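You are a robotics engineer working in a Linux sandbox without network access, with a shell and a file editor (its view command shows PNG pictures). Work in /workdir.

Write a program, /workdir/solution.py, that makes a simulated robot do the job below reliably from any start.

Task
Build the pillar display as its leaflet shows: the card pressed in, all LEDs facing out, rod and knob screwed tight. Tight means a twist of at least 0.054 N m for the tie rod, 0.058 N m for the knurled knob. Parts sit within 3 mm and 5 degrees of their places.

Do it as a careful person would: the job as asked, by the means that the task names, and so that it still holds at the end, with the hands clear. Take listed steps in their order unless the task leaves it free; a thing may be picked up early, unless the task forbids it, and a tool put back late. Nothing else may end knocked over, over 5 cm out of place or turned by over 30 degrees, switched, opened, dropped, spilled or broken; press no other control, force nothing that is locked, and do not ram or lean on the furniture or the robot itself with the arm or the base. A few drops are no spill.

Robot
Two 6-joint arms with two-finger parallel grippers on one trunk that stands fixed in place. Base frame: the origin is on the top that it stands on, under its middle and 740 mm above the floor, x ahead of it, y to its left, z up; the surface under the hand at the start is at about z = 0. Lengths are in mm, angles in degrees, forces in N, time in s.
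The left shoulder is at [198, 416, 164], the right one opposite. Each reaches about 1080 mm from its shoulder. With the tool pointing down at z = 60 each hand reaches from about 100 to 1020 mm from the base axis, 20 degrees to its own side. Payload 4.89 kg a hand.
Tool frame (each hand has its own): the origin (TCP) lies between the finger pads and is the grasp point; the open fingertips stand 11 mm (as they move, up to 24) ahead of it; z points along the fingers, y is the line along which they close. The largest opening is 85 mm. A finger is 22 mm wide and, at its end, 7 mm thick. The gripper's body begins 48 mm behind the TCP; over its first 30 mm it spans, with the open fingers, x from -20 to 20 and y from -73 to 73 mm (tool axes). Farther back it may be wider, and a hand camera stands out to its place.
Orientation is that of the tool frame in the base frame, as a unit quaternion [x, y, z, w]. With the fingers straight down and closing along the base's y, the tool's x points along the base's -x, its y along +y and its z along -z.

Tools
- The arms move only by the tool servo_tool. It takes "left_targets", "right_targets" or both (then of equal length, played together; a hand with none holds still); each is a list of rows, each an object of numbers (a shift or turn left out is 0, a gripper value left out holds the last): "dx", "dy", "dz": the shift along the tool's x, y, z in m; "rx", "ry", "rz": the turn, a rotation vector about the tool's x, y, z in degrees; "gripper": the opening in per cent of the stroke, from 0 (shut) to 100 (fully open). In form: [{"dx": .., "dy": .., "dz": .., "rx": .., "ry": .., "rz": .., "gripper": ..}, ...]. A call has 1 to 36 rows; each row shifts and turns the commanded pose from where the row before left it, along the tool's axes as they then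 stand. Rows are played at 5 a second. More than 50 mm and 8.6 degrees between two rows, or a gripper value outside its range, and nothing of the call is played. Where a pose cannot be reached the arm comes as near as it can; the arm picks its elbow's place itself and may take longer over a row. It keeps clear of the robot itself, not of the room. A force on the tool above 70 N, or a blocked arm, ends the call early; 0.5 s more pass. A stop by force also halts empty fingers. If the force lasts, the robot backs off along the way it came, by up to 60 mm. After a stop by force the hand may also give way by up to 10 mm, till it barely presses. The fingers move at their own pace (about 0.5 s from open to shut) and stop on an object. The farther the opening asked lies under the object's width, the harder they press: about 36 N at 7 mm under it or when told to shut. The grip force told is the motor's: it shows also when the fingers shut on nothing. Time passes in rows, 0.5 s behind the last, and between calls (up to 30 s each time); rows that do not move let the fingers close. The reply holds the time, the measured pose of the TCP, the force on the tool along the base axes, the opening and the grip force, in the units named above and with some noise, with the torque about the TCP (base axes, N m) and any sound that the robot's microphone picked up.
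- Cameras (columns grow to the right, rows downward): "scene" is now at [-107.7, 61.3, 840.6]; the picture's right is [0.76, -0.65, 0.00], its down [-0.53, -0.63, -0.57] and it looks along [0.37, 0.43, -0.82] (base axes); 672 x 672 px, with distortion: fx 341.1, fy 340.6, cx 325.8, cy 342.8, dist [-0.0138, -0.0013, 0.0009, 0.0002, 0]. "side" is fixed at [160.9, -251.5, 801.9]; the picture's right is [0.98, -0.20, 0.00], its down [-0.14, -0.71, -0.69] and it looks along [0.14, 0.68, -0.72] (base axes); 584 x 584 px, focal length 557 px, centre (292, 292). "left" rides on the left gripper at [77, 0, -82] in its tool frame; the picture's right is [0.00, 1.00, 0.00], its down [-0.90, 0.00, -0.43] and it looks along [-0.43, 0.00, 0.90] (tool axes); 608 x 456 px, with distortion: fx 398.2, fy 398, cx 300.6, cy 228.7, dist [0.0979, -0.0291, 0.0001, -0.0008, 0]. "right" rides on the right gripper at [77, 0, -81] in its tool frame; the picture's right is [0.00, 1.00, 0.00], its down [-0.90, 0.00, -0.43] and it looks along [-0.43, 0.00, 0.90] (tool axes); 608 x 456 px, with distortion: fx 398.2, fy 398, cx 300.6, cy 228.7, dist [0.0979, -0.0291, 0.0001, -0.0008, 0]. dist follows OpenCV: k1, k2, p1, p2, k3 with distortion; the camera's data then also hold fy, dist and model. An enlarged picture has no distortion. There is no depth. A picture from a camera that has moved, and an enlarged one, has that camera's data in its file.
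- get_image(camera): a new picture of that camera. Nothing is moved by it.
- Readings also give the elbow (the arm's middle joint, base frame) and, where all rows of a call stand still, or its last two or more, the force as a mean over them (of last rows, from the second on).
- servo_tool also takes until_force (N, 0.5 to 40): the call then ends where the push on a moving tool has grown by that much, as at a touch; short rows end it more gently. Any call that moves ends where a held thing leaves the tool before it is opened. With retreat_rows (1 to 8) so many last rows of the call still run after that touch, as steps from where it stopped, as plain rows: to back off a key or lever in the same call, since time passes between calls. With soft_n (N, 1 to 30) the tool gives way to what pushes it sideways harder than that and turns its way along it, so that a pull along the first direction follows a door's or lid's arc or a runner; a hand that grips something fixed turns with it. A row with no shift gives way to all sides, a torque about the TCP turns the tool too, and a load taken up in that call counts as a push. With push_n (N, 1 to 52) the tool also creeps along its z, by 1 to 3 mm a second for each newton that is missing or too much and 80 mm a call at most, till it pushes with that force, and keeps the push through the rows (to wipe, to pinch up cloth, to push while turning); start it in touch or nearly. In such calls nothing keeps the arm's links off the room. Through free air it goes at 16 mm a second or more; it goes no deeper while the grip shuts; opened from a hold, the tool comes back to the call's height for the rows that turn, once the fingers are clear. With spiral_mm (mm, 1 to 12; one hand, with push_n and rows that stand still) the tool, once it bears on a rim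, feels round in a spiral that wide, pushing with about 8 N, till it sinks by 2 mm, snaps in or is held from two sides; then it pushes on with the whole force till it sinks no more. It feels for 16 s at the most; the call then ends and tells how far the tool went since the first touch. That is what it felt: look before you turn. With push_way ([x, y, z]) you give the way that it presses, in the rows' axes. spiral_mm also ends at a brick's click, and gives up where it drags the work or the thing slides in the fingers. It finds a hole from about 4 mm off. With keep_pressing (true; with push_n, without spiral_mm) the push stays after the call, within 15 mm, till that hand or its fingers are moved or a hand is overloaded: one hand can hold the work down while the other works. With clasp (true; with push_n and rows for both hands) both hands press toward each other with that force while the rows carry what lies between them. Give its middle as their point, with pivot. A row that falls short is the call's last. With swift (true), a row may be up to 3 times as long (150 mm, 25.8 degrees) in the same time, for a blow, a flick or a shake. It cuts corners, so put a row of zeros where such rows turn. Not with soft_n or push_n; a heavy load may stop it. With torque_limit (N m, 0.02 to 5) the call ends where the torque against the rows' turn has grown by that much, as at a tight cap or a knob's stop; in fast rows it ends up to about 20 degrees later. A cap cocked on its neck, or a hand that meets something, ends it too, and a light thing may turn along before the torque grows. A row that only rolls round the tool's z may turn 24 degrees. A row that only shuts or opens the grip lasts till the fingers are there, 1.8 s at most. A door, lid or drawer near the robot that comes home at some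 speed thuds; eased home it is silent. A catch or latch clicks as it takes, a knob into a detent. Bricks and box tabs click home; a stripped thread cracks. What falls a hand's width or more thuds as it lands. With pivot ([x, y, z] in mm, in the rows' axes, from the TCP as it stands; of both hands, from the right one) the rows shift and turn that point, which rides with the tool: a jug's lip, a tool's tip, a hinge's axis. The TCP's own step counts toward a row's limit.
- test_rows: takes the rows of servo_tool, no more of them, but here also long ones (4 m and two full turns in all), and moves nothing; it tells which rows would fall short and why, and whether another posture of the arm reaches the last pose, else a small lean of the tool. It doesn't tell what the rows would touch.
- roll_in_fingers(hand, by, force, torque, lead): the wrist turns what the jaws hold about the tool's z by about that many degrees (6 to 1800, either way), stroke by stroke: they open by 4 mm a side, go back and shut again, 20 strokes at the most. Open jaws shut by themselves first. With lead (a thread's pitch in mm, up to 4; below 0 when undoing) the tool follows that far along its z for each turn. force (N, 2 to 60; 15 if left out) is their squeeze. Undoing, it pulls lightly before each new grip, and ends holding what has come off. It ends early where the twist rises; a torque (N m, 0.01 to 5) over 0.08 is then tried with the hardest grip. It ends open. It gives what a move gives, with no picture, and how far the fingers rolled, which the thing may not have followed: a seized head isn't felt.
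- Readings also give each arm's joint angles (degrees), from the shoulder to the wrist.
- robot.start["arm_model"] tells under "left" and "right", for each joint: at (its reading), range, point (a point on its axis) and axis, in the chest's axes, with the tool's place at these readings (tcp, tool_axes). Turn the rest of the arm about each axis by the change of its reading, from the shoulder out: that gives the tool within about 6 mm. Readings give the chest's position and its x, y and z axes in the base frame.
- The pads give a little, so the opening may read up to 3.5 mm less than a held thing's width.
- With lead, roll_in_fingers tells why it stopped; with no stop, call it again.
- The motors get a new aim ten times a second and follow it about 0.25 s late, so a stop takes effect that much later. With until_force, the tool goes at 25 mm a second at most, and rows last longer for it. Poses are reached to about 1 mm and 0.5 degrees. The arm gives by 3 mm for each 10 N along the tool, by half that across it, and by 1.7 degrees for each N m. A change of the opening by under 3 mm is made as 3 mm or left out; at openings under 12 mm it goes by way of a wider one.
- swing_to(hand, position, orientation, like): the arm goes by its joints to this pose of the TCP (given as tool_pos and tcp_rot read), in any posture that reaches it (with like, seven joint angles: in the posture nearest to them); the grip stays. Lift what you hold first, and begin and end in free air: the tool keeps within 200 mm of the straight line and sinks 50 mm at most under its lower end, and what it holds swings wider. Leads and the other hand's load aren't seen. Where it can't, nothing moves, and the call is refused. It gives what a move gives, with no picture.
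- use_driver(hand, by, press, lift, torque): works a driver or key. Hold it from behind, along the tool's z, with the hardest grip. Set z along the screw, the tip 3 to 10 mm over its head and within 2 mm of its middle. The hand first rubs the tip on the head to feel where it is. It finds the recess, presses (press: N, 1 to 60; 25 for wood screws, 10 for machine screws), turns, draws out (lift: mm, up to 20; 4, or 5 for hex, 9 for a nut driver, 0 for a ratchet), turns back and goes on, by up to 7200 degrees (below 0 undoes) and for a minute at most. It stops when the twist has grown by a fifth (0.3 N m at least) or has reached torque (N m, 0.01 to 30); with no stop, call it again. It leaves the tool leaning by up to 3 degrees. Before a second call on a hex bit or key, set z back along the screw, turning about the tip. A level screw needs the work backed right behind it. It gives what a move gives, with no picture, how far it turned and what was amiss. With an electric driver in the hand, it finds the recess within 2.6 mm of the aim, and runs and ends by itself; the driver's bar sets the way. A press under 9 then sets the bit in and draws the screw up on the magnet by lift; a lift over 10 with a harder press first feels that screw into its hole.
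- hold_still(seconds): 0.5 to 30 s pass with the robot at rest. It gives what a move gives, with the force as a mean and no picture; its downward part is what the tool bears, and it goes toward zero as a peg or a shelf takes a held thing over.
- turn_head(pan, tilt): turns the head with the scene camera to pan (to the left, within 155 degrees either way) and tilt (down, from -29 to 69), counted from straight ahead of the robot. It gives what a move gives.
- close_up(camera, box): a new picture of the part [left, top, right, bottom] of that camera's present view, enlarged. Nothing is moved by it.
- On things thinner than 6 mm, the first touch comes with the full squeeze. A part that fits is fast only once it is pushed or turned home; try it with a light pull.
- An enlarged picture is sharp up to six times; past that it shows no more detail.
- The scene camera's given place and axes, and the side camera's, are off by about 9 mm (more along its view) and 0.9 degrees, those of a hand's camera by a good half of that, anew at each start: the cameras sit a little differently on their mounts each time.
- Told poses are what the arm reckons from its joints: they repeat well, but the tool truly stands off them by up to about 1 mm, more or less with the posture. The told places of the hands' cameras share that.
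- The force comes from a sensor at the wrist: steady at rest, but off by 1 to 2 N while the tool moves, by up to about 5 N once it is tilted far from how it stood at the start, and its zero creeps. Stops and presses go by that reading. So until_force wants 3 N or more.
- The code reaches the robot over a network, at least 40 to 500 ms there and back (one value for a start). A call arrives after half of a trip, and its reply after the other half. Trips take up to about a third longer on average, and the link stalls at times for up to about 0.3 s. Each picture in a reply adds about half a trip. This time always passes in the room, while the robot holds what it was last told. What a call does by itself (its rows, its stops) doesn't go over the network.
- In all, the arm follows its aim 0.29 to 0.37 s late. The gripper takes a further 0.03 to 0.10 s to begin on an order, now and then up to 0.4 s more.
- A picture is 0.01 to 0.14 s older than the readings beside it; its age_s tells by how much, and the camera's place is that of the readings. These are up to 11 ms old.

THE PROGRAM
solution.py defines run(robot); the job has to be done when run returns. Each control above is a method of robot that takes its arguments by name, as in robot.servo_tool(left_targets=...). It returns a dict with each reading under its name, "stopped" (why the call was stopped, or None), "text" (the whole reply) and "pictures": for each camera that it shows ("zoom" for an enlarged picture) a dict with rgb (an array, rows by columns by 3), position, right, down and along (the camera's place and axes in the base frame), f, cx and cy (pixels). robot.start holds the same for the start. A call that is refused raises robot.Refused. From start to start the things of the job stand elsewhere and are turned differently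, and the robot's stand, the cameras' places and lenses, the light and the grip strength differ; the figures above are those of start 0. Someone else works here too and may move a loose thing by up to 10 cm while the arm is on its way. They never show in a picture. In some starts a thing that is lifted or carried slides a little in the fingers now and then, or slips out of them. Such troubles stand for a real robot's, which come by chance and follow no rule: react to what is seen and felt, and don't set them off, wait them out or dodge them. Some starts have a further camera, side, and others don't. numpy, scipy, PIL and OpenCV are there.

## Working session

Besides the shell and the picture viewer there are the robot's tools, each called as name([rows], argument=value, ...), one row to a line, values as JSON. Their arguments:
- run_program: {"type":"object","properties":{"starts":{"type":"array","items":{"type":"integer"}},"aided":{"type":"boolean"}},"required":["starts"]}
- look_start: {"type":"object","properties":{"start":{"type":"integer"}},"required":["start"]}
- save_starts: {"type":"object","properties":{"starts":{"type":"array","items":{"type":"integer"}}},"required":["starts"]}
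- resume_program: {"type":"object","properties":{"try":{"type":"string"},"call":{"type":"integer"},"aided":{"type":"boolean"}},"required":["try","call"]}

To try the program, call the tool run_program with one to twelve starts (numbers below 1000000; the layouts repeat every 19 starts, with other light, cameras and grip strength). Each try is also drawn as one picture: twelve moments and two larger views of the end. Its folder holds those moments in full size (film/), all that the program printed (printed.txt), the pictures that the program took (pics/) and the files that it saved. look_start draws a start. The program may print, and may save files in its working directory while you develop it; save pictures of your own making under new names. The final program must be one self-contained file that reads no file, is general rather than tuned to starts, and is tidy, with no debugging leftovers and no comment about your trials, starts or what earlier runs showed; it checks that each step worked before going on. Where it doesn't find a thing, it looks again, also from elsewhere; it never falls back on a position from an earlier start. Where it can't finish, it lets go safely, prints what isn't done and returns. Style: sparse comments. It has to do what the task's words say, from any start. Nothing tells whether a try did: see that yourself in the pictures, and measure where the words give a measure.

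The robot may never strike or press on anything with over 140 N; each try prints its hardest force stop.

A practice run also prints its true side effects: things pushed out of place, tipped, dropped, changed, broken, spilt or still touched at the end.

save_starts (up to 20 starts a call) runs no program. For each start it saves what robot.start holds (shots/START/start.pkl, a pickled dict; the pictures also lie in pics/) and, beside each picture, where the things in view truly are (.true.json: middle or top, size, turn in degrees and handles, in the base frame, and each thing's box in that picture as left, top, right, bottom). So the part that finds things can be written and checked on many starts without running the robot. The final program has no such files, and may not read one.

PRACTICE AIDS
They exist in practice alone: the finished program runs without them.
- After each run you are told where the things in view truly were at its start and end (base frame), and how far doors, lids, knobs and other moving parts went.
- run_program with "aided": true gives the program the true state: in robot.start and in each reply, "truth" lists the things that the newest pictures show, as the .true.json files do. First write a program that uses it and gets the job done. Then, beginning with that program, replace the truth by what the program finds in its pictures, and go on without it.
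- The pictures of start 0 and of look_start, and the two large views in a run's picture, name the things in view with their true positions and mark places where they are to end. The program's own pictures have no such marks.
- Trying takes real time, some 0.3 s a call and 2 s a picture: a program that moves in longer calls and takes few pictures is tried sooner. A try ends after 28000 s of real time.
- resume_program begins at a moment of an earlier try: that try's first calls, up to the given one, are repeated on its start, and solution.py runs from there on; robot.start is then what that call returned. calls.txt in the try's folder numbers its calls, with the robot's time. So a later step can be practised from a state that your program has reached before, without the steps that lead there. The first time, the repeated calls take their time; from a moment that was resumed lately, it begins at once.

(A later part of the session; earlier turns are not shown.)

```bash
cd /workdir; cat src/g_sight.py
```

```text
# ---------------------------------------------------------------- looking

class Moved(Trouble):
    """A thing was found in a new place, so the plan has to be made anew."""


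class Missing(Trouble):
    """A part is not where it was thought to be."""


class Hopeless(Trouble):
    """Trying again would not help."""


def aimed(point, yaw, tilt, side, distance):
    """The tool pose at which the hand's camera has the point in its picture, clear of the fingers."""
    seen = MOUNT[:3, 3] + distance * turn(y=-19)[:3, 2]
    return flat(*point[:2], yaw, point[2]) @ DOWN @ turn(x=side) @ turn(y=tilt) @ shift(*-seen)


def extent(things):
    return np.concatenate([t.corners() for t in things])


class Sight:
    """Finds the things and keeps their places up to date."""

    def __init__(self, rig, planner):
        self.rig, self.world, self.planner = rig, rig.world, planner
        self.kit = {kind: Thing(kind, np.eye(4)) for kind in TOPS}
        self.stock = stock(self.kit['holder'], self.kit['rack'])
        self.views, self.ends, self.unchecked, self.refuted = [], None, set(), []
        self.sought = {thing: (0.0, None) for thing in self.kit.values()}

    def family(self, thing):
        return [thing] + [t for t in self.stock + list(self.kit.values()) if t.parent is thing]

    def standing(self):
        return [t for t in self.kit.values() if t in self.world.things and t.parent is None and not t.astray]

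    def firm(self, thing):
        """A thing and those parts on it that have no play to speak of."""
        return [t for t in self.family(thing) if t is thing or (thing.kind == 'base' and t.kind != 'module')]

    def others(self, *things):
        return [t for t in self.world.things if t not in things and not isinstance(t.parent, Arm)]

    def match(self, view, things, frame, but=()):
        return Match(view, things, frame, self.others(*things, *but))

    def hunt(self, views, part, place):
        return Hunt(views, part, place, self.others(part), self.world.fixed[:1])

    def trust(self, thing, T):
        """Less than 1 for a place at which the thing was looked for in vain."""
        return 0.85 ** sum(t is thing and gap(T, at)[0] < 15 for t, at in self.refuted)

    def vacant(self, thing, T):
        others = [t for t in self.standing() if t is not thing and t not in self.sought]
        return all(box_distances(T[:3, 3], t.T, t.shape.boxes) > 5 for t in others)

    def spot(self, view, thing, centre=None):
        """The likeliest place of a thing in a view, as (score, pose); a score of 1 is a plain find."""
        far = self.ends[0]
        centre, reach = (view.T[:2, 3], 520) if centre is None else (centre, 260)
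        region = ((max(centre[0] - reach, 0), min(centre[0] + reach, far)), (centre[1] - reach, centre[1] + reach))
        found = [(score * self.trust(thing, T), T) for score, T in detect(view, thing, self.family(thing)[1:], region)
                 if self.vacant(thing, T)]
        return max(found, key=lambda f: f[0], default=(0.0, None))

    def admit(self, thing, T):
        thing.attach(None, T)
        self.unchecked.add(thing)
        self.world.things += [t for t in self.family(thing) if t not in self.world.things]

    def accept(self, thing):
        """Ends the search for a thing; what was thought to stand in the same place is sought afresh."""
        self.admit(thing, self.sought.pop(thing)[1])
        for other, (score, T) in self.sought.items():
            if score and not self.vacant(other, T):
                self.sought[other] = (0.0, None)

    def scan(self, view, centre=None):
        """Keeps the likeliest place so far of each thing that is sought; the arms keep clear of a fair guess."""
        self.views.append(view)
        for thing, (best, _) in self.sought.items():
            score, T = self.spot(view, thing, centre) if best < 1.1 else (0, None)
            note('spot', thing.kind, len(self.views), f'{score:.2f}', T[:2, 3].round(), round(yaw_of(T))) if score > 0.5 else 0  # DBG
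            if score > best:
                self.sought[thing] = score, T
                if score > 0.35 and (thing in self.unchecked or thing not in self.world.things):
                    self.admit(thing, T)

    def survey(self):
        """Looks round from high up; the shoulders stay as they are until it is known what stands near them."""
        for side in (1, -1):
            centres = [(330, side * y) for y in (-150, 200, 560)]
            whole, *parts = self.rig.head_pictures(45 * side, centres)
            self.views.append(whole)
            self.ends = table_ends(self.views)
            for view, centre in zip(parts, centres):
                self.scan(view, centre)
        for pitch, lean in ((-20, 0), (-10, 27), (-10, -27), (22, -30), (22, 0), (22, 30)):
            for arm in self.world.arms:
                heading = arm.config(arm.T)[0]
                poses = arm.pose(np.array([(heading, reach, 720, math.radians(pitch), math.radians(lean), 0)
                                           for reach in range(300, 541, 40)]))
                for T in sorted(poses, key=lambda T: abs(T[0, 3] - 380)):
                    with suppress(Trouble):
                        self.rig.travel(arm, T, effort=0)
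                        self.scan(self.rig.picture(arm))
                        break
            self.ends = table_ends(self.views)
            self.world.fixed = walls(self.ends)
        note('survey', len(self.views), np.round(self.ends), *[f'{t.kind} {s:.2f}' for t, (s, T) in self.sought.items()])  # DBG
        self.world.fixed.append((np.eye(4), box(500, 3000, 0, 270, 950)[None]))
        while self.sought:
            self.locate(max(self.sought, key=lambda thing: self.sought[thing][0]), enough=0.85)
        self.fence()

    def fence(self):
        things = self.standing()
        y = self.kit['base'].T[1, 3]
        leaflet = find_leaflet(self.views, things, ((200, self.ends[0]), (y - 550, y + 550)))
        note('leaflet', None if leaflet is None else np.round([*apply(leaflet, (97, 0, 0))[:2], yaw_of(leaflet) - 90]))  # DBG
        self.world.fence(shift(extent(things)[:, 0].max() + 20, y) if leaflet is None else leaflet, self.ends)

    def around(self, point, distances, near=None):
        """Poses that look at a point, each with a cost; those turned like near are liked best."""
        poses = []
        for yaw, tilt, side, distance in itertools.product(range(0, 360, 30), (-8, 8, 24), (0, 20, -20), distances):
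            T = aimed(point, yaw, tilt, side, distance)
            cost = abs(tilt - 8) / 12 + abs(side) / 8 + (distance - distances[0]) / 50
            poses.append((cost + (0 if near is None else gap(near, T)[1] / 25), T))
        return poses

    def vantage(self, arms, things, poses):
        """Takes one of the arms to one of the poses from which the things show well; returns that arm."""
        choices = []
        for arm in arms:
            costs = self.planner.rate(arm, [[T] for _, T in poses], arm.opening, load=self.rig.load(arm))
            costs += [cost + 4 * (not arm.calibrated) for cost, _ in poses]
            for k in np.argsort(costs)[:10]:
                if costs[k] < np.inf:
                    count = len(self.match(self.rig.view(arm, poses[k][1]), things, np.eye(4)).points) if things else 1
                    choices.append((costs[k] - 7 * math.log(count + 1), arm, poses[k][1]))
        choices.sort(key=lambda choice: choice[0])
        for effort, some in ((1, choices), (2, choices[:3])):
            for _, arm, T in some:
                with suppress(NoWay):
                    self.rig.travel(arm, T, effort)
                    return arm
        raise NoWay('no place to look from')

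    def locate(self, thing, arms=None, enough=1.05):
        """Searches the table for a thing, beginning where it was last seen and ending close by the shoulders."""
        arms, known = arms or self.world.arms, thing in self.world.things
        self.sought.setdefault(thing, (0.0, None))
        sure = [t for t in self.standing() if t not in self.sought] or arms
        middle = np.mean([t.T[:2, 3] for t in ([thing] if known and thing not in self.unchecked else sure)], 0)
        spots = [(thing.T[:2, 3] + (d, d), arms, thing.T[:2, 3]) for d in (0, 70, -70) if known]
        for xs, ys, teams in (((200, 480), range(-600, 901, 250), [arms]),
                              ((130, 340), range(-725, 901, 250), [[arm] for arm in arms])):
            spots += [(p, team, None) for p in sorted(itertools.product(xs, ys), key=lambda p: norm(p - middle))
                      for team in teams]
        for k, (spot, team, centre) in enumerate(spots):
            if self.sought[thing][0] > max(0.75, enough - 0.05 * k):
                return self.accept(thing)
            with suppress(NoWay):
                self.scan(self.rig.picture(self.vantage(team, [], self.around([*spot, 0], (470, 540)))), centre)
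                note('locate', thing.kind, np.round(spot), f'{self.sought[thing][0]:.2f}', view=self.views[-1])  # DBG
        del self.sought[thing]
        raise (Missing if thing.kind in SEATS else Trouble)(f'the {thing.kind} was not found')

    def fit(self, view, thing, reach=12.0, loose=0.0):
        turning = thing.kind != 'knob'
        match = self.match(view, self.firm(thing), level(thing.T)).search((reach, reach, 0, 0, 0, 4 * turning))
        return match.refine((6, 6, 0.7 * turning + 6 * loose, loose, loose, 4 * turning))

    def look(self, arms, thing, near=None, poses=()):
        """Measures where a thing stands on the table."""
        family, before = self.firm(thing), thing.T
        middle = extent(family).mean(0)
        distance = 170 + 0.8 * np.ptp(extent(family), axis=0).max()
        arm = self.vantage(arms, family, list(poses) + [
            (cost + 6, T) for cost, T in self.around(middle, (distance, distance + 70), near)])
        if not arm.calibrated:
            self.calibrate(arm)
            return self.look([arm], thing, near, poses)
        match = self.fit(self.rig.picture(arm, extent(family), 26), thing)
        if match.support() < 0.75:
            match = max(match, self.fit(match.view, thing, 24.0), key=Match.support)
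        note('look', thing.kind, f'{match.weaker_support():.2f}', match=match)  # DBG
        good = match.support() > 0.45 and match.weaker_support() > 0.33
        if good and thing in self.unchecked:
            support, thing.local = orient(match.view, thing, self.family(thing)[1:], level(match.T), 2.0)
            match = self.fit(match.view, thing, 3.0)
            good = support > 0.33 or match.support() > 0.75
        if not good:
            self.refuted.append((thing, before))
            self.locate(thing, arms)
            raise Moved(f'the {thing.kind} has to be looked at again')
        thing.local = match.T
        self.unchecked.discard(thing)
        if gap(before, thing.T)[0] > 15 or gap(before, thing.T)[1] > 15:
            raise Moved(f'the {thing.kind} stands otherwise than it was thought to')

    def calibrate(self, arm):
        """Finds how the hand's camera sits on its mount, from views of one thing from several sides."""
        if arm.calibrated:
            return
        self.rig.spread(arm, 85)
        plans, stations = [], ((-110, 5, 250), (-55, 20, 420), (0, 0, 240), (55, 20, 420), (110, 5, 250))
        changes = list(itertools.product((0, 50, 110), (0, 25, -25), (0, -18, 14), (0, 18, -18)))
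        for thing in (t for t in self.standing() if t.kind != 'knob'):
            middle = apply(thing.T, (0, 0, 30))
            heading = math.degrees(arm.config(shift(*middle) @ DOWN)[0])
            wishes = [[aimed(middle, heading + roll + more, tilt + lean, side, distance + back)
                       for back, more, lean, side in changes] for roll, tilt, distance in stations]
            costs = [self.planner.rate(arm, np.array(w)[:, None], 85) + np.arange(len(w)) / 12 for w in wishes]
            poses = [w[c.argmin()] for w, c in zip(wishes, costs) if c.min() < np.inf]
            plans.append((sum(min(c.min(), 25) for c in costs) + 12 * (thing.kind != 'base'), thing, poses))
        _, thing, poses = min(plans, key=lambda p: p[0])
        views = []
        for T in poses:
            with suppress(NoWay):
                self.rig.travel(arm, T)
                views.append(self.rig.picture(arm, thing.corners(), 45))
        arm.calibrated = self.find_eye(arm, thing, views)
        if not arm.calibrated:
            self.refuted.append((thing, thing.T))
            self.locate(thing)
            raise Trouble(f'the {arm.name} camera could not be set up')

    def find_eye(self, arm, thing, views):
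        """Fits the camera's place on its mount and the thing's place on the table to the views together."""
        def residuals(v):
            arm.eye = twist(v[:6])
            errors = [m.errors(m.pixels(np.r_[v[6:9], 0, 0, v[9]]))[m.fits] / m.scale / math.sqrt(m.fits.sum())
                      for m in matches]
            return np.concatenate([e / 0.1 for e in errors] + [v / (5, 5, 8, 0.6, 0.6, 0.6, 30, 30, 0.3, 10)])
        tries, before = [], thing.T
        for depth in (0, 8, -8, 16, -16):
            arm.eye = shift(z=depth)
            tries.append([self.fit(view, thing, 22, 1.0) for view in views])
        matches = max(tries, key=lambda found: sum(m.support() ** 2 for m in found))
        for least, reach in ((2, 8), (3, 4), (3, 0)):
            [note('cal', thing.kind, match=m) for m in matches if reach == 0]  # DBG
            matches = [m for m in matches if m.support() > 0.55]
            if len(matches) < least:
                break
            v = least_squares(residuals, np.zeros(10)).x
            error = 0.1 * norm(residuals(v)[:-10]) / math.sqrt(len(matches))
            thing.local = level(thing.T) @ flat(*v[[6, 7, 9]])
            note('eye', arm.name, len(matches), v, f'{error:.2f}')  # DBG
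            if reach == 0 and error < 0.7:
                return True
            matches = [self.fit(view, thing, reach, 0.3) for view in views]
        arm.eye, thing.local = np.eye(4), before
        return False

    def pinpoint(self, arm, part):
        """Measures a part by itself, from close above."""
        leaning, turning, found = part.kind == 'rod', not part.shape.rounds, []
        view, before = self.rig.picture(arm, part.corners(), 90 if leaning else 25), part.T
        if part.views:
            hunt = self.hunt(part.views + [view], part, before[:2, 3])
            _, T = hunt.settle(before, False)
            near = self.match(hunt.views[-1], [Thing(part.kind, T)], T, [part]).refine((1, 1, 1, 0, 0, 0))
            note('pin2', part.kind, f'{_:.2f}', untwist(inv(before) @ T), truth(part), match=near)  # DBG
            if near.support() < 0.25 or gap(before, T)[0] > 8:
                raise Missing(f'the {part.kind} is not where it was seen')
            return part.attach(part.parent, near.change @ T)
        for angle in (0, 180) if part.kind == 'module' else (0,):
            part.attach(part.parent, before @ turn(z=angle))
            for reach in ((0, 0, 0, 10, 10, 0), (0, 0, 0, 2, 2, 0)) if leaning else ((3, 3, 0, 0, 0, 0),):
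                match = self.match(view, [part], part.T @ shift(z=24 if part.parent else 0)).search(reach)
                match.refine((0.6, 0.6, 0.5, 3, 3, 0) if leaning else (2, 2, 0.4, 0.5, 0.3, 2 * turning))
                part.attach(part.parent, match.change @ part.T)
            facing = 2 * greenness(view, [part]) if part.kind == 'module' else 0
            found.append((match.support() + facing, match.support(), part.T))
            note('pin', part.kind, f'{facing:.2f}', untwist(inv(before) @ part.T), truth(part), match=match)  # DBG
        _, support, T = max(found, key=lambda f: f[0])
        part.attach(part.parent, T)
        if (support < (0.55 if leaning else 0.4) or part.kind in ('card', 'rod') and tint(view, part) == 0
                or part.kind == 'knob' and hole_shows([view], T @ end_for_end(part)) > 0.1):
            part.attach(part.parent, before)
            raise Missing(f'the {part.kind} is not where it was seen')
        if gap(before, T)[1] > 4.5:
            raise Moved(f'the {part.kind} stands otherwise than it was thought to')

    def in_hand(self, arm):
        """Measures how the held part has slid and swung in the fingers; if it has, against two backgrounds."""
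        part, views = arm.held, []
        while True:
            views.append(self.rig.picture(arm, np.concatenate([part.corners(), part.corners() - SAG * UP]), 20))
            views[-1].screens.pop()
            T = swung(views[-1], part, arm) if part.kind == 'cap' else hanging(views, part, arm)
            higher = raised(arm.aim, 45)
            note('hand', part.kind, len(views), untwist(inv(part.T) @ T), truth(part, T), match=Match(views[-1], [part], part.T), extra=dict(opening=arm.opening, gripped=arm.gripped))  # DBG
            cramped = self.world.room(arm, higher, arm.opening, load=self.rig.load(arm))[0] < 0
            if len(views) == 2 or max(gap(T, part.T)) < 1.5 or cramped:
                break
            self.rig.move(arm, higher, 15)
        arm.gripped, arm.slid, arm.unsure = arm.opening, max(arm.slid + (part.T - T)[2, 3], 0), False
        part.attach(arm, T)

    def seated(self, arm, part):
        """Whether a part that was just let go shows in its place."""
        match = self.match(self.rig.picture(arm, part.corners(), 25), [part], part.T @ shift(z=part.shape.height))
        match.search((2, 2, 0, 0, 0, 0)).refine((1.5, 1.5, 1, 0.5, 0.5, 1.0 * (not part.shape.rounds)))
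        note('seated', part.kind, truth(part), match=match)  # DBG
        return match.support() > 0.4 and abs(match.x[2]) < 2.5

    def has_moved(self, arm, thing):
        """Whether what the hand's camera sees of a thing plainly differs from where it should be."""
        match = self.match(self.rig.picture(arm), self.firm(thing), level(thing.T))
        match.search((4, 4, 0, 0, 0, 0)).refine((2, 2, 1, 0.3, 0.3, 1))
        note('there', thing.kind, match=match)  # DBG
        return len(match.points) > 60 and match.support() < 0.25

    def surround(self, point, distance, offsets, points=None):
        """Pictures of a point, with the camera as near as may be to these offsets from above it."""
        views, arm = [], None
        for offset in offsets:
            poses = [(cost + norm((T @ MOUNT)[:2, 3] - point[:2] - offset) / (distance / 25), T)
                     for cost, T in self.around(point, (distance, distance + 60), arm and arm.T)]
            with suppress(NoWay):
                arm = self.vantage([a for a in self.world.arms if a.calibrated], [], poses)
                views.append(self.rig.picture(arm, points))
        return views

    def follow(self, views):
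        """Takes in shifts of the things on the table, such as a falling part causes."""
        for thing in self.standing():
            def best_fit():
                return max((self.fit(view, thing) for view in views), key=lambda m: m.fits.sum() * m.support())
            before, match = thing.local, best_fit()
            if match.support() < 0.45 and len(match.points) > 40:
                score, T = max((self.spot(view, thing, before[:2, 3]) for view in views), key=lambda f: f[0])
                if score > 0.7:
                    self.admit(thing, T)
                    match = best_fit()
            thing.local = match.T if match.support() > 0.55 and max(gap(match.T, before)) > 2 else before
            note('follow', thing.kind, f'{match.support():.2f}', untwist(inv(before) @ thing.T)) if thing.local is not before else 0  # DBG

    def sightings(self, part, place, likely, sides):
        """Looks for a part round a place, first from afar and then from near; yields (score, pose, views)."""
        views = self.surround(np.r_[place, 20], 400, 170 * np.r_[sides, [(0, 0)]])
        if len(views) < 2:
            return
        self.follow(views)
        found = self.hunt(views, part, place).candidates(likely)
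        note('far', part.kind, np.round(place), *[f'{s:.2f}' for s, _ in found[:3]], view=views[-1], more=views)  # DBG
        while found and found[0][0] > 0.2:
            middle = apply(found[0][1], part.shape.bounds.mean(0))
            same = [norm(apply(T, part.shape.bounds.mean(0)) - middle) < 30 for _, T in found]
            seeds = [T for (_, T), near in zip(found, same) if near][:6]
            found = [f for f, near in zip(found, same) if not near and f[0] > 0.3]
            ghost = Thing(part.kind, seeds[0])
            self.world.things.append(ghost)
            try:
                frame = np.r_[lattice(*np.add.outer(middle, (-45, 45))), ghost.corners()]
                close = self.surround(middle, 260, 95 * sides, frame)
            finally:
                self.world.things.remove(ghost)
            close = close if len(close) > 2 else close + views
            score, T = self.hunt(close, part, middle[:2]).candidates(seeds)[0]
            note('near', part.kind, f'{score:.2f}', truth(part, T), view=close[0], more=close, pose=T)  # DBG
            yield score * self.trust(part, T), T, close

    def search(self, part, places, likely):
        """Looks for a fallen part round each of the places in turn; gives its pose and the views that show it."""
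        best = (0.0, None, [])
        for k, place in enumerate(places + places[:1]):
            sides = np.array([turn(z=a + 60 * k)[:2, 0] for a in (0, 120, 240)])
            for sighting in self.sightings(part, place, likely, sides):
                best = max(best, sighting, key=lambda s: s[0])
                if best[0] > 0.3:
                    break
            if best[0] > max(0.26 - 0.03 * k, 0.17):
                return best[1:]
        raise Hopeless(f'the fallen {part.kind} was not found')

    def free_spots(self, part, length=0.0):
        """Bare places on the mat with room for a part, the nearest to the base first."""
        middle, radius = self.kit['base'].T[:2, 3], max(norm(part.shape.bounds[1, :2]) + 30, length + 15)
        plan, mat, _ = bare_mat(self.views, [(c - 400, c + 400) for c in middle], 10)
        bare = cv2.erode((mat > 0.6).astype(np.uint8), np.ones((2 * round(radius / 10) + 1,) * 2), borderValue=0)
        points = plan.points[::2, ::2][bare[::2, ::2] > 0]
        balls = np.c_[points + radius * UP, np.full(len(points), radius)][:, None]
        points = points[self.world.ball_room(balls, [part]) > 0, :2]
        spots = []
        for point in sorted(points, key=lambda p: norm(p - middle) + 2 * self.planner.inset(shift(*p))):
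            spots += [point] if all(norm(point - spot) > 50 for spot in spots) else []
        return spots[:16]
```

```bash
cd /workdir; grep -v " spot \| cal \| orient " runs/061_start159/log.txt | sed -n 3,50p | cut -c1-200
```

```text
116 eye right 5 [ 3.8   0.5  -8.06 -0.39  0.5  -0.21 -5.27  4.    0.06  0.23] 0.41
116 eye right 5 [ 3.83  0.5  -8.04 -0.39  0.49 -0.17 -0.02  0.02  0.06 -0.04] 0.40
116 eye right 5 [ 3.83  0.49 -8.06 -0.39  0.49 -0.18 -0.    0.    0.06  0.01] 0.40
124 look rack 0.75 n=61 s=0.85 [-4.02  7.82  1.23  0.    0.    0.33] #6
134 look holder 0.90 n=81 s=0.95 [-0.65 -5.78  0.27  0.    0.    0.04] #7
134 leaflet [627. -76. -90.]
134 room [0. 0.] [0. 0.]
134 choose card right 3.5 base [ 0. 17. 36.] 7 22
139 look holder 0.90 n=80 s=0.92 [-0.02 -0.25  0.2   0.    0.    0.04] #8
146 pin card 0.00 [-0.33  1.16 -0.32 -0.71 -0.05 -0.11]  n=132 s=0.74 [-0.35  1.46 -0.32 -0.71 -0.05 -0.11] #9
152 seize card False 7.2 [-0.31  0.35  0.62 -0.01 -0.15  0.03] [-2.37 -2.33 -0.81]
154 hand card 1 [-0.42  0.   -2.02  0.    0.54 -0.  ]  n=91 s=0.00 [0. 0. 0. 0. 0. 0.] #10
157 hand card 2 [-0.44  0.   -2.03  0.    0.55 -0.  ]  n=91 s=0.00 [0. 0. 0. 0. 0. 0.] #11
165 look base 0.84 n=205 s=0.85 [ 0.73 -0.42  0.9   0.    0.    0.06] #12
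165 hand card 1 [-0.05 -0.    0.23  0.   -0.14 -0.  ]  n=88 s=0.00 [0. 0. 0. 0. 0. 0.] #13
171 over card [0. 0.] [ 0.05 -0.01 11.66 -0.13 -0.04 -0.03]
173 touch card True [ 0.23 -0.18 -0.46 -0.18 -0.29 -0.02] [ 1.9  2.6 -3.9] 
173 there base n=107 s=0.77 [-0.06 -0.12 -0.56  0.19  0.02  0.05] #14
176 pull -5.52 -4.92
179 over card [-1.8  0. ] [ 0.53  0.42  9.06 -0.13 -0.04 -0.03]
181 touch card True [-1.05 -0.06  4.47 -0.07  0.06 -0.13] [1.2 1.8 1.3] 
183 card 15 5.1 None [2.6 3.5 1.5]
186 pull 1.26 0.38
188 over card [1.8 0. ] [-0.5   0.48  9.36  0.28 -0.08 -0.1 ]
191 touch card True [ 1.36 -0.2   4.26  0.19 -0.01 -0.09] [1.  1.5 2. ] 
193 card 15 5.1 None [1.1 2.1 2.1]
195 pull 1.63 0.5899999999999999
198 over card [-0.9  1.6] [-0.58  0.6   9.08 -0.01  0.21  0.28]
201 touch card True [-1.18  2.04  5.17 -0.08  0.12  0.29] [0.9 1.5 1.7] 
202 card 15 6.0 None [0.3 1.1 2.8]
205 pull 1.72 0.9199999999999999
208 over card [-0.9 -1.6] [ 0.23  0.03  9.03  0.3  -0.41 -0.18]
210 touch card True [ 0.18 -0.44  2.62  0.32 -0.57 -0.18] [-0.3  4.  -2.7] 
213 card 15 -0.9 snap [-3.25  5.19 14.2 ]
216 card -1.7 [-1.   6.9  0.7]
219 choose rod right 0.0 base [ 0.  0. 26.] 12 0
225 look holder 0.90 n=88 s=0.93 [ 0.2  -0.1  -0.35  0.    0.    0.05] #15
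229 pin rod 0.00 [ 1.06  0.67  0.13  1.72 -2.1  -0.  ]  n=96 s=0.73 [-0.   -0.06  0.05 -0.02  0.01  0.  ] #16
236 seize rod False 12.0 [-0.58  0.11  0.15  0.04  0.07 -0.1 ] [-0.41  0.13  0.43]
239 hand rod 1 [-0.91  0.91  0.85  0.45  0.45  0.  ]  n=87 s=0.00 [0. 0. 0. 0. 0. 0.] #17
241 hand rod 2 [-0.94  0.94  0.8   0.46  0.46  0.  ]  n=87 s=0.00 [0. 0. 0. 0. 0. 0.] #18
246 look base 0.48 n=267 s=0.48 [-0.53  0.39 -0.49  0.    0.    0.04] #19
246 hand rod 1 [-0.04  0.04  0.01  0.02  0.02  0.  ]  n=86 s=0.00 [0. 0. 0. 0. 0. 0.] #20
252 over rod [0. 0.] [-0.17  0.34 12.64  0.29 -0.04  0.22]
254 touch rod True [-0.69  0.61  6.94  0.18  0.16 -0.14] [-0.1  0.5  1.2] 
254 there base n=223 s=0.46 [ 0.14 -0.38  0.27  0.3  -0.33 -0.09] #21
260 turned 7.0 [ 5.31  5.44 -2.04]
263 pull -2.19 3.7399999999999998
```

```bash
cd /workdir; for d in runs/05[0-8]* runs/06*; do n=$(grep -c " card [0-9]* .*snap" $d/log.txt); if [ "$n" = 0 ]; then echo "== $d"; grep " card [-0-9]\| pull \| touch card\| shield" $d/log.txt | head -8 | cut -c1-140; fi; done | head -90
```

```text
== runs/053_start126
193 pin card 0.00 [-0.85  0.47 -0.25 -0.25  0.08 -0.29]  n=135 s=0.86 [-0.81  0.58 -0.25 -0.25  0.08 -0.29] #13
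203 hand card 1 [ 0.4   0.01  0.28  0.   -0.31 -0.  ]  n=118 s=0.00 [0. 0. 0. 0. 0. 0.] #14
211 hand card 1 [ 0.52  0.    0.99 -0.   -0.49  0.  ]  n=119 s=0.00 [0. 0. 0. 0. 0. 0.] #16
221 touch card True [-0.55  0.25  2.06  0.11  0.22 -0.39] [-2.4 -0.4 -3. ] 
226 card 1.1 [-2.  -1.1  1.7]
278 pull -2.1 5.9399999999999995
979 pull -0.69 -0.94
1000 pull 0.95 0.83
== runs/058_start149
154 pin card 0.00 [-1.33  1.15 -0.08 -0.22  0.17 -0.05]  n=130 s=0.81 [-1.26  1.24 -0.08 -0.22  0.17 -0.05] #10
163 hand card 1 [ 0.   -0.   -0.07  0.   -0.03 -0.  ]  n=109 s=0.00 [0. 0. 0. 0. 0. 0.] #11
229 near card 0.47  #13
287 near card 0.47  #15
344 near card 0.45  #17
402 near card 0.45  #19
458 near card 0.49  #21
507 near card 0.35  #23
== runs/058_start150
124 pin card 0.00 [ 0.31  2.18 -0.21  1.13 -0.05  0.24]  n=128 s=0.76 [ 0.29  1.7  -0.22  1.13 -0.05  0.24] #9
133 hand card 1 [ 0.04 -0.    0.3   0.    0.04 -0.  ]  n=78 s=0.00 [0. 0. 0. 0. 0. 0.] #10
139 hand card 1 [ 0.05 -0.   -0.24 -0.    0.08 -0.  ]  n=79 s=0.00 [0. 0. 0. 0. 0. 0.] #12
147 touch card True [ 0.51 -0.1   1.   -0.07 -0.24  0.21] [ 1.7 -0.4 -7.9] 
151 card -0.6 [ 0.2 -0.3  0.7]
202 pull -2.3 6.19
816 pull 0.97 6.109999999999999
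```

```bash
cd /workdir; grep -l "crack" runs/*/log.txt runs/*/trace.txt 2>/dev/null | head; grep -h " roll " runs/06*/log.txt | cut -c1-220 | head -12; cat src/f_rig.py
```

```text
285 roll None 900.0 [390.2 468.  147.4] None -2.6665647088061726
343 roll None 900.0 [390.9 468.6 143.6] None -2.659418907483326
375 roll the twist at the wrist rose to the torque asked for 209.0 [390.2 467.9 142.4] None -0.19432585369137093
386 roll the twist at the wrist rose to the torque asked for 1.0 [390.2 467.9 142.4] None -0.25717590177087
917 roll None 900.0 [390.4 468.2 203.6] None -2.683070067069753
979 roll None 900.0 [390.4 468.3 201.3] None -2.6829870274672527
1013 roll the twist at the wrist rose to the torque asked for 229.0 [390.6 468.4 200.3] None 0.4624075918267666
1025 roll the twist at the wrist rose to the torque asked for 0.0 [390.6 468.4 200.6] None 0.46858767375514765
359 roll None 900.0 [307.7 454.3 146.4] None -2.587682033147393
418 roll None 900.0 [307.3 453.3 144.5] None -2.5906678938714434
450 roll the twist at the wrist rose to the torque asked for 202.0 [306.4 453.  143.1] None -0.1220396288180896
461 roll the twist at the wrist rose to the torque asked for 1.0 [306.3 453.  143. ] None -0.1770193526131993


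# ---------------------------------------------------------------- moving

class Dropped(Trouble):
    """The held part has left the fingers."""


class NoWay(Trouble):
    """No free path leads to a pose."""


def between(start, poses, step=44.0, angle=7.5):
    """Poses that lead from start straight through the given ones, in steps no longer than step or angle."""
    found = []
    for last, goal in zip([start, *poses], poses):
        distance, degrees = gap(last, goal)
        count = max(1, math.ceil(max(distance / step, degrees / angle) - 1e-6))
        found += [blend(last, goal, (k + 1) / count) for k in range(count)]
    return found


def rows_along(start, poses, step):
    poses = between(start, poses, step, 8.2)
    steps = [untwist(inv(a) @ b) * (1e-3, 1e-3, 1e-3, 1, 1, 1) for a, b in zip([start] + poses, poses)]
    return [dict(zip(('dx', 'dy', 'dz', 'rx', 'ry', 'rz'), v.tolist())) for v in steps]


def curve(arm, configs, step=44.0, angle=7.5):
    """Poses along the configs, each about a row from the last."""
    poses = []
    for a, b in zip(configs, configs[1:]):
        fine = arm.pose(np.linspace(a, b, 9))
        need = np.array([gap(p, q) for p, q in zip(fine, fine[1:])]).max(0) * 8 / (step, angle)
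        poses += list(arm.pose(np.linspace(a, b, math.ceil(need.max()) + 1))[1:])
    return poses or [arm.pose(configs[-1])]


def leeway(poses, ends, rooms):
    """The room that the poses of a path should have; near its ends, which have these rooms, it may be tight."""
    points = np.array(poses)[:, :3, 3]
    return np.minimum(12, np.min([room - 1 + 0.08 * norm(points - T[:3, 3]) for T, room in zip(ends, rooms)], 0))


def thread_through(nodes, lengths, free):
    """The shortest chain of free legs from the first node to the second, or None; only promising legs are tried."""
    near = lengths <= np.sort(lengths)[:, :24][:, -1:]
    graph, tried = lengths * (near | near.T), {}
    while len(tried) < 400:
        before, chain = dijkstra(graph, indices=1, return_predecessors=True)[1], [0]
        while chain[-1] not in (1, -9999):
            chain.append(before[chain[-1]])
        if chain[-1] < 0:
            break
        for i, j in set(zip(chain, chain[1:])) - tried.keys():
            tried[i, j] = free(np.linspace(nodes[i], nodes[j], 3 + int(12 * lengths[i, j]))).all()
            graph[i, j] = graph[j, i] = graph[i, j] * tried[i, j]
        if all(tried[leg] for leg in zip(chain, chain[1:])):
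            return nodes[chain]


class Rig:
    """The robot: its calls, and paths that keep clear of what is known."""

    def __init__(self, robot):
        self.robot = robot
        self.robot = Spy(robot)  # DBG
        chest = robot.start['chest position']
        self.arms = [Arm(name, np.add(robot.start['arm_model'][name]['point'][0], chest)) for name in ('left', 'right')]
        self.world, self.sounds, self.dice = World(self.arms), '', np.random.default_rng(0)
        self.read(robot.start)
        for arm in self.arms:
            arm.aim = arm.T

    def read(self, reply):
        self.reply = reply
        self.sounds += str(reply.get('heard', ''))
        for arm in self.arms:
            arm.T = shift(*reply[arm.name + '_tool_pos'])
            arm.T[:3, :3] = Rotation.from_quat(reply[arm.name + '_tcp_rot']).as_matrix()
            arm.opening = float(reply[arm.name + '_gripper_width'])
        return reply

    def force(self, arm):
        return np.array(self.reply.get(arm.name + '_mean force', self.reply[arm.name + '_wrist_force']), float)

    def servo(self, arm, rows, **options):
        self.read(self.robot.servo_tool(**{arm.name + '_targets': rows}, **options))
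        trace(self, arm, rows, options)  # DBG
        return self.reply

    def move(self, arm, poses, step=48.0, pressing=False, **options):
        """Moves through the poses. True if it got there, False if a touch that was asked for ended it."""
        poses = np.array(poses).reshape(-1, 4, 4)
        if self.in_the_way(arm, poses) and not self.world.other(arm).shut:
            self.park(self.world.other(arm), [arm.T, *poses[::-2]])
        rows = rows_along(arm.aim, poses, step) + [{}, {}]
        for first in range(0, len(rows), 36):
            stopped = self.servo(arm, rows[first:first + 36], **options)['stopped']
            short = any('out of reach' in key for key in self.reply)
            if stopped or short:
                break
        distance, degrees = gap(poses[-1], arm.T)
        errs(arm, poses[-1], len(rows)) if not stopped else 0  # DBG
        close = distance < 2 and degrees < 1 and not stopped
        pressing = (pressing or norm(self.force(arm)) > 12) and not stopped and not short
        arm.aim = poses[-1] if pressing else blend(poses[-1], arm.T, 0.3 if close else 1)
        if arm.held is not None and (arm.opening < 0.8 or 'left the tool' in (stopped or '')):
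            raise Dropped(f'the {arm.held.kind} left the fingers')
        if short or not stopped and distance > 7 + 0.3 * norm(self.force(arm)):
            self.world.margin = min(self.world.margin + 3 * short, 6)
            stopped = 'it fell short'
        if stopped and 'as was asked' not in stopped:
            self.world.shunned[arm].append(poses[-1])
            raise Trouble(f'the {arm.name} arm did not get there: {stopped}')
        return not stopped

    def grip(self, arm, opening):
        arm.shut = opening == 0
        if arm.shut or abs(opening - arm.opening) > 2:
            self.servo(arm, [{'gripper': min(100.0, opening / 0.852)}])

    def spread(self, arm, opening):
        """Sets the empty fingers to an opening, high up if they have no room for it where they are."""
        now, then = (self.world.room(arm, arm.T, width)[0] for width in (arm.opening, opening))
        note('trouble spread', now, then) if then < min(now, 0) else 0  # DBG
        if then < min(now, 0) and not self.park(arm, [self.world.other(arm).T]):
            raise NoWay(f'the {arm.name} hand has no room to open')
        self.grip(arm, opening)

    def load(self, arm, sag=SAG):
        return arm.held and part_balls(arm.held.shape, arm.held.local, sag)

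    def clearest(self, arm, ways, ends, load):
        """The first way that has room to spare, else the one with most, or None; a way is a path and its fine steps."""
        best, most, tight = None, -np.inf, self.world.room(arm, ends, arm.opening, load=load)
        for path, fine in ways:
            room, need = self.world.room(arm, fine, arm.opening, load=load), leeway(fine, ends, tight)
            if (room >= need).all():
                return path
            if (room >= np.minimum(need, 0)).all() and (room - need).min() > most:
                best, most = path, (room - need).min()
        return best

    def way_up(self, arm, T, sag=SAG):
        """Two poses that lead from T into the open: a step aside from under the robot's joints, and a rise."""
        offsets = [np.zeros(2)] + [d * turn(z=a)[:2, 0] for d in (12, 25, 45, 75) for a in range(0, 360, 45)]
        rise = np.arange(0, max(OVERHEAD + 70 - T[2, 3], 1), 12)
        ways = (([shift(*o) @ T, shift(*o, rise[-1]) @ T],
                 [shift(*f * o) @ T for f in np.arange(0, 1, 0.125)] + [shift(*o, h) @ T for h in rise])
                for o in offsets)
        return self.clearest(arm, ways, [T], self.load(arm, sag))

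    def arcs(self, arm, first, last):
        """Ways between two poses; a long one leads over the top of everything."""
        start, end, heights = arm.config(first), arm.config(last), [None, 0, 490, 580, 650, 720]
        if norm(last[:2, 3] - first[:2, 3]) > 120:
            balls = carried(np.array([first, last]), self.load(arm) if arm.held else hand_balls(arm.opening))
            over = max(np.array([start[2], end[2]]) + OVERHEAD - (balls[..., 2] - balls[..., 3]).min(1))
            heights = [min(over, 720), min(over + 70, 720)] + heights
        for height in heights:
            tops = [np.r_[c[:2], max(height, start[2], end[2]), c[3:]] for c in (start, end) if height is not None]
            for top in tops:
                rise = min(top[2] + arm.WRIST * math.sin(top[3]) - arm.SHOULDER, 720)
                top[1] = min(top[1], arm.WRIST * math.cos(top[3]) + math.sqrt(740 ** 2 - rise ** 2))
            yield curve(arm, [start, *tops, end]), curve(arm, [start, *tops, end], 14, 5)

    def route(self, arm, goal):
        """A free path to the goal, or None."""
        ends, load = [arm.aim, goal], self.load(arm)
        if self.world.room(arm, goal, arm.opening, load=load)[0] < -0.5:
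            return None
        path = self.clearest(arm, self.arcs(arm, *ends), ends, load)
        if path is None and min(T[2, 3] for T in ends) < OVERHEAD + 50:
            out, back = (self.way_up(arm, T) for T in ends)
            tops = out and back and [out[-1], back[-1]]
            path = tops and self.clearest(arm, self.arcs(arm, *tops), tops, load)
            path = path and between(arm.aim, out) + path + between(back[1], [back[0], goal])
        return path

    def roam(self, arm, goal, shy=False):
        """A path by way of random configs, or None; if shy, it keeps clear of the other arm, too."""
        ends, load, other = np.array([arm.aim, goal]), self.load(arm), self.world.other(arm)
        tight, bulk = self.world.room(arm, ends, arm.opening, load=load), other.bulk(other.T[None])[0]
        apart = min(26, ball_gaps(arm.bulk(ends[:1]), bulk)[0] - 0.5)

        def free(configs):
            poses = arm.pose(configs)
            good = self.world.room(arm, poses, arm.opening, load=load) >= np.minimum(leeway(poses, ends, tight), 3)
            return good & (ball_gaps(arm.bulk(poses), bulk) >= apart) if shy else good
        scale, (first, last) = np.array([0.22, 100, 100, 0.3, 0.3, 0.7]), arm.config(ends)
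        if tight[1] < -0.5 or not free(last[None])[0]:
            return None
        lifts = np.outer((0, 25, 50, 90, 150, 250), np.eye(6)[2])
        centres = np.concatenate([first + lifts, last + lifts, np.linspace(first, last, 6) + lifts[-1]])
        spreads = scale * np.geomspace(0.05, 1.5, 60)[:, None, None]
        nodes = centres + self.dice.normal(size=(60, *centres.shape)) * spreads
        nodes = np.concatenate([centres[1:6], centres[7:], *nodes])
        nodes = nodes[(np.abs(nodes[:, [0, 3, 5]]) < (3, 1.3, 3)).all(1) & (nodes[:, 1] > 0)]
        nodes = np.concatenate([[first, last], nodes[free(nodes)]])
        chain = thread_through(nodes, norm((nodes[:, None] - nodes) / scale), free)
        return None if chain is None else curve(arm, chain)

    def arm_gap(self, arm, poses, others):
        """For each pose of the other arm, its least distance from this arm at any of the poses."""
        return ball_gaps(self.world.other(arm).bulk(np.array(others)), arm.bulk(np.array(poses)).reshape(-1, 4))

    def in_the_way(self, arm, path):
        """Whether the other arm stands too near a path of this one."""
        other = [self.world.other(arm).T]
        return self.arm_gap(arm, path, other)[0] < min(25, self.arm_gap(arm, [arm.T], other)[0] - 1)

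    def stances(self, arm, poses):
        """Poses high up at which an arm is away from poses of the other one, the best first."""
        heading, (low, high) = arm.config(arm.T)[0], self.world.swing(arm)
        stances = [(r, z, 0) for r in (300, 420, 540, 660) for z in (640, 760)] + [(260, 860, -1), (420, 860, -1)]
        spots = np.array([(h, *stance, 0, 0) for stance in stances
                          for h in np.clip(np.r_[heading, np.radians(np.arange(-120, 121, 10))], low, high)])
        spots = np.unique(spots, axis=0)
        parked = arm.pose(spots)
        apart = np.array([self.arm_gap(arm, [T], poses).min() for T in parked])
        cost = np.maximum(150 - apart, 0) + 25 * np.abs(spots[:, 0] - heading) + np.abs(spots[:, 1] - 420) / 20
        cost += np.maximum(-parked[:, 0, 3], 0) / 4
        cost[(self.world.room(arm, parked, 85, load=self.load(arm)) < 5)
             | (apart < min(30, self.arm_gap(arm, [arm.T], poses).min() + 5))] = np.inf
        return [parked[k] for k in np.argsort(cost)[:16] if cost[k] < np.inf]

    def park(self, arm, poses, in_turn=False):
        """Takes an arm away from poses of the other one; in turn, the other may first have to make way."""
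        best, stances = None, self.stances(arm, poses)
        for path in filter(None, itertools.chain((self.route(arm, T) for T in stances),
                                                 (self.roam(arm, T, True) for T in stances[::8]))):
            if not self.in_the_way(arm, path):
                return self.move(arm, path)
            best = best or path
        if best and in_turn and self.park(self.world.other(arm), [arm.T] + best[::-2]):
            return self.park(arm, poses[1:])

    def clear_path(self, arm, goal, effort):
        """A free path, or None. With some effort the arms make way for each other, with more they roam."""
        for attempt in range(3):
            path = self.route(arm, goal) or effort > 1 and self.roam(arm, goal)
            if not path or not self.in_the_way(arm, path):
                return path
            if not (effort and attempt < 2 and self.park(self.world.other(arm), [arm.T] + path[::-2], True)):
                return effort > 1 and self.roam(arm, goal, True)

    def travel(self, arm, goal, effort=2):
        """Goes to the goal by a free path, and backs off if it meets something there."""
        path = self.clear_path(arm, goal, effort)
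        if path:
            steps = list(zip([arm.aim] + path, path))[-2:] if goal[2, 3] < 300 else []
            back = ([arm.aim] + path)[:-6:-1]
            self.move(arm, path[:len(path) - len(steps)] + [blend(a, b, f) for a, b in steps for f in (0.34, 0.67, 1)])
            if norm(self.force(arm)) < 12:
                return
            self.move(arm, back, 25)
        self.world.shunned[arm].append(goal)
        raise NoWay(f'the {arm.name} arm has no free path')

    def feel(self, arm, goal, force=6.0, step=4.0, slack=0.0):
        """Goes toward the goal; True if it meets something twice at one place, or once within slack of the goal."""
        last = None
        for _ in range(5):
            if self.move(arm, goal, step, until_force=force):
                return False
            if gap(goal, arm.T)[0] < slack or last is not None and gap(last, arm.T)[0] < 1:
                break
            last = arm.T
        return True

    def view(self, arm, tool, rgb=np.zeros((456, 608, 3), np.uint8), f=HAND_FOCAL, centre=HAND_CENTRE):
        """The view from the hand at a tool pose; without a picture it tells what could be seen from there."""
        other = self.world.other(arm)
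        screens = [(tool, finger_boxes(arm.opening) + [[-2], [2]])]
        if arm.held is not None:
            screens.append((tool @ arm.held.local, arm.held.shape.screens))
        balls = [arm.links(tool[None])[1][0, :19], other.links(other.T[None])[1][0], arm.column, other.column]
        return View(rgb, f, centre, tool @ MOUNT, arm, screens, np.concatenate(balls))

    def enlarged(self, camera, edges):
        picture = self.robot.close_up(camera=camera, box=edges)['pictures']['zoom']
        T = shift(*picture['position'])
        T[:3, :3] = Rotation.from_matrix(np.transpose([picture[k] for k in ('right', 'down', 'along')])).as_matrix()
        return picture['rgb'], picture['f'], (picture['cx'], picture['cy']), T

    def picture(self, arm, points=None, margin=12.0):
        """A picture from the hand, enlarged to the points if there are any."""
        low, size = np.zeros(2), HAND_SIZE
        if points is not None:
            uv = np.clip(self.view(arm, arm.T).project(points), 0, HAND_SIZE)
            size = HAND_SIZE * np.clip(((np.ptp(uv, axis=0) + 2 * margin) / HAND_SIZE).max(), 0.2, 1)
            low = np.clip((uv.min(0) + uv.max(0) - size) / 2, 0, HAND_SIZE - size)
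        rgb, f, centre, camera = self.enlarged(arm.name, np.r_[low, np.minimum(low + size, HAND_SIZE)].round().tolist())
        tool = camera @ inv(MOUNT)
        tool[:3, 3] = arm.T[:3, 3]
        return self.view(arm, tool, rgb, f, centre)

    def head_pictures(self, pan, centres):
        """The whole view from the head, and enlarged pictures of the table round the centres."""
        self.read(self.robot.turn_head(pan=pan, tilt=62))
        size = np.array(self.robot.start['pictures']['scene']['rgb'].shape[1::-1])
        views = [View(*self.enlarged('scene', [0, 0, *size.tolist()]))]
        for x, y in centres:
            uv = views[0].project(lattice((x - 220, x + 220), (y - 220, y + 220), (0,))) / views[0].rgb.shape[1::-1]
            edges = np.clip([uv.min(0), uv.max(0)], 0, 1) * size
            views.append(View(*self.enlarged('scene', edges.ravel().round().tolist())))
        return views
```

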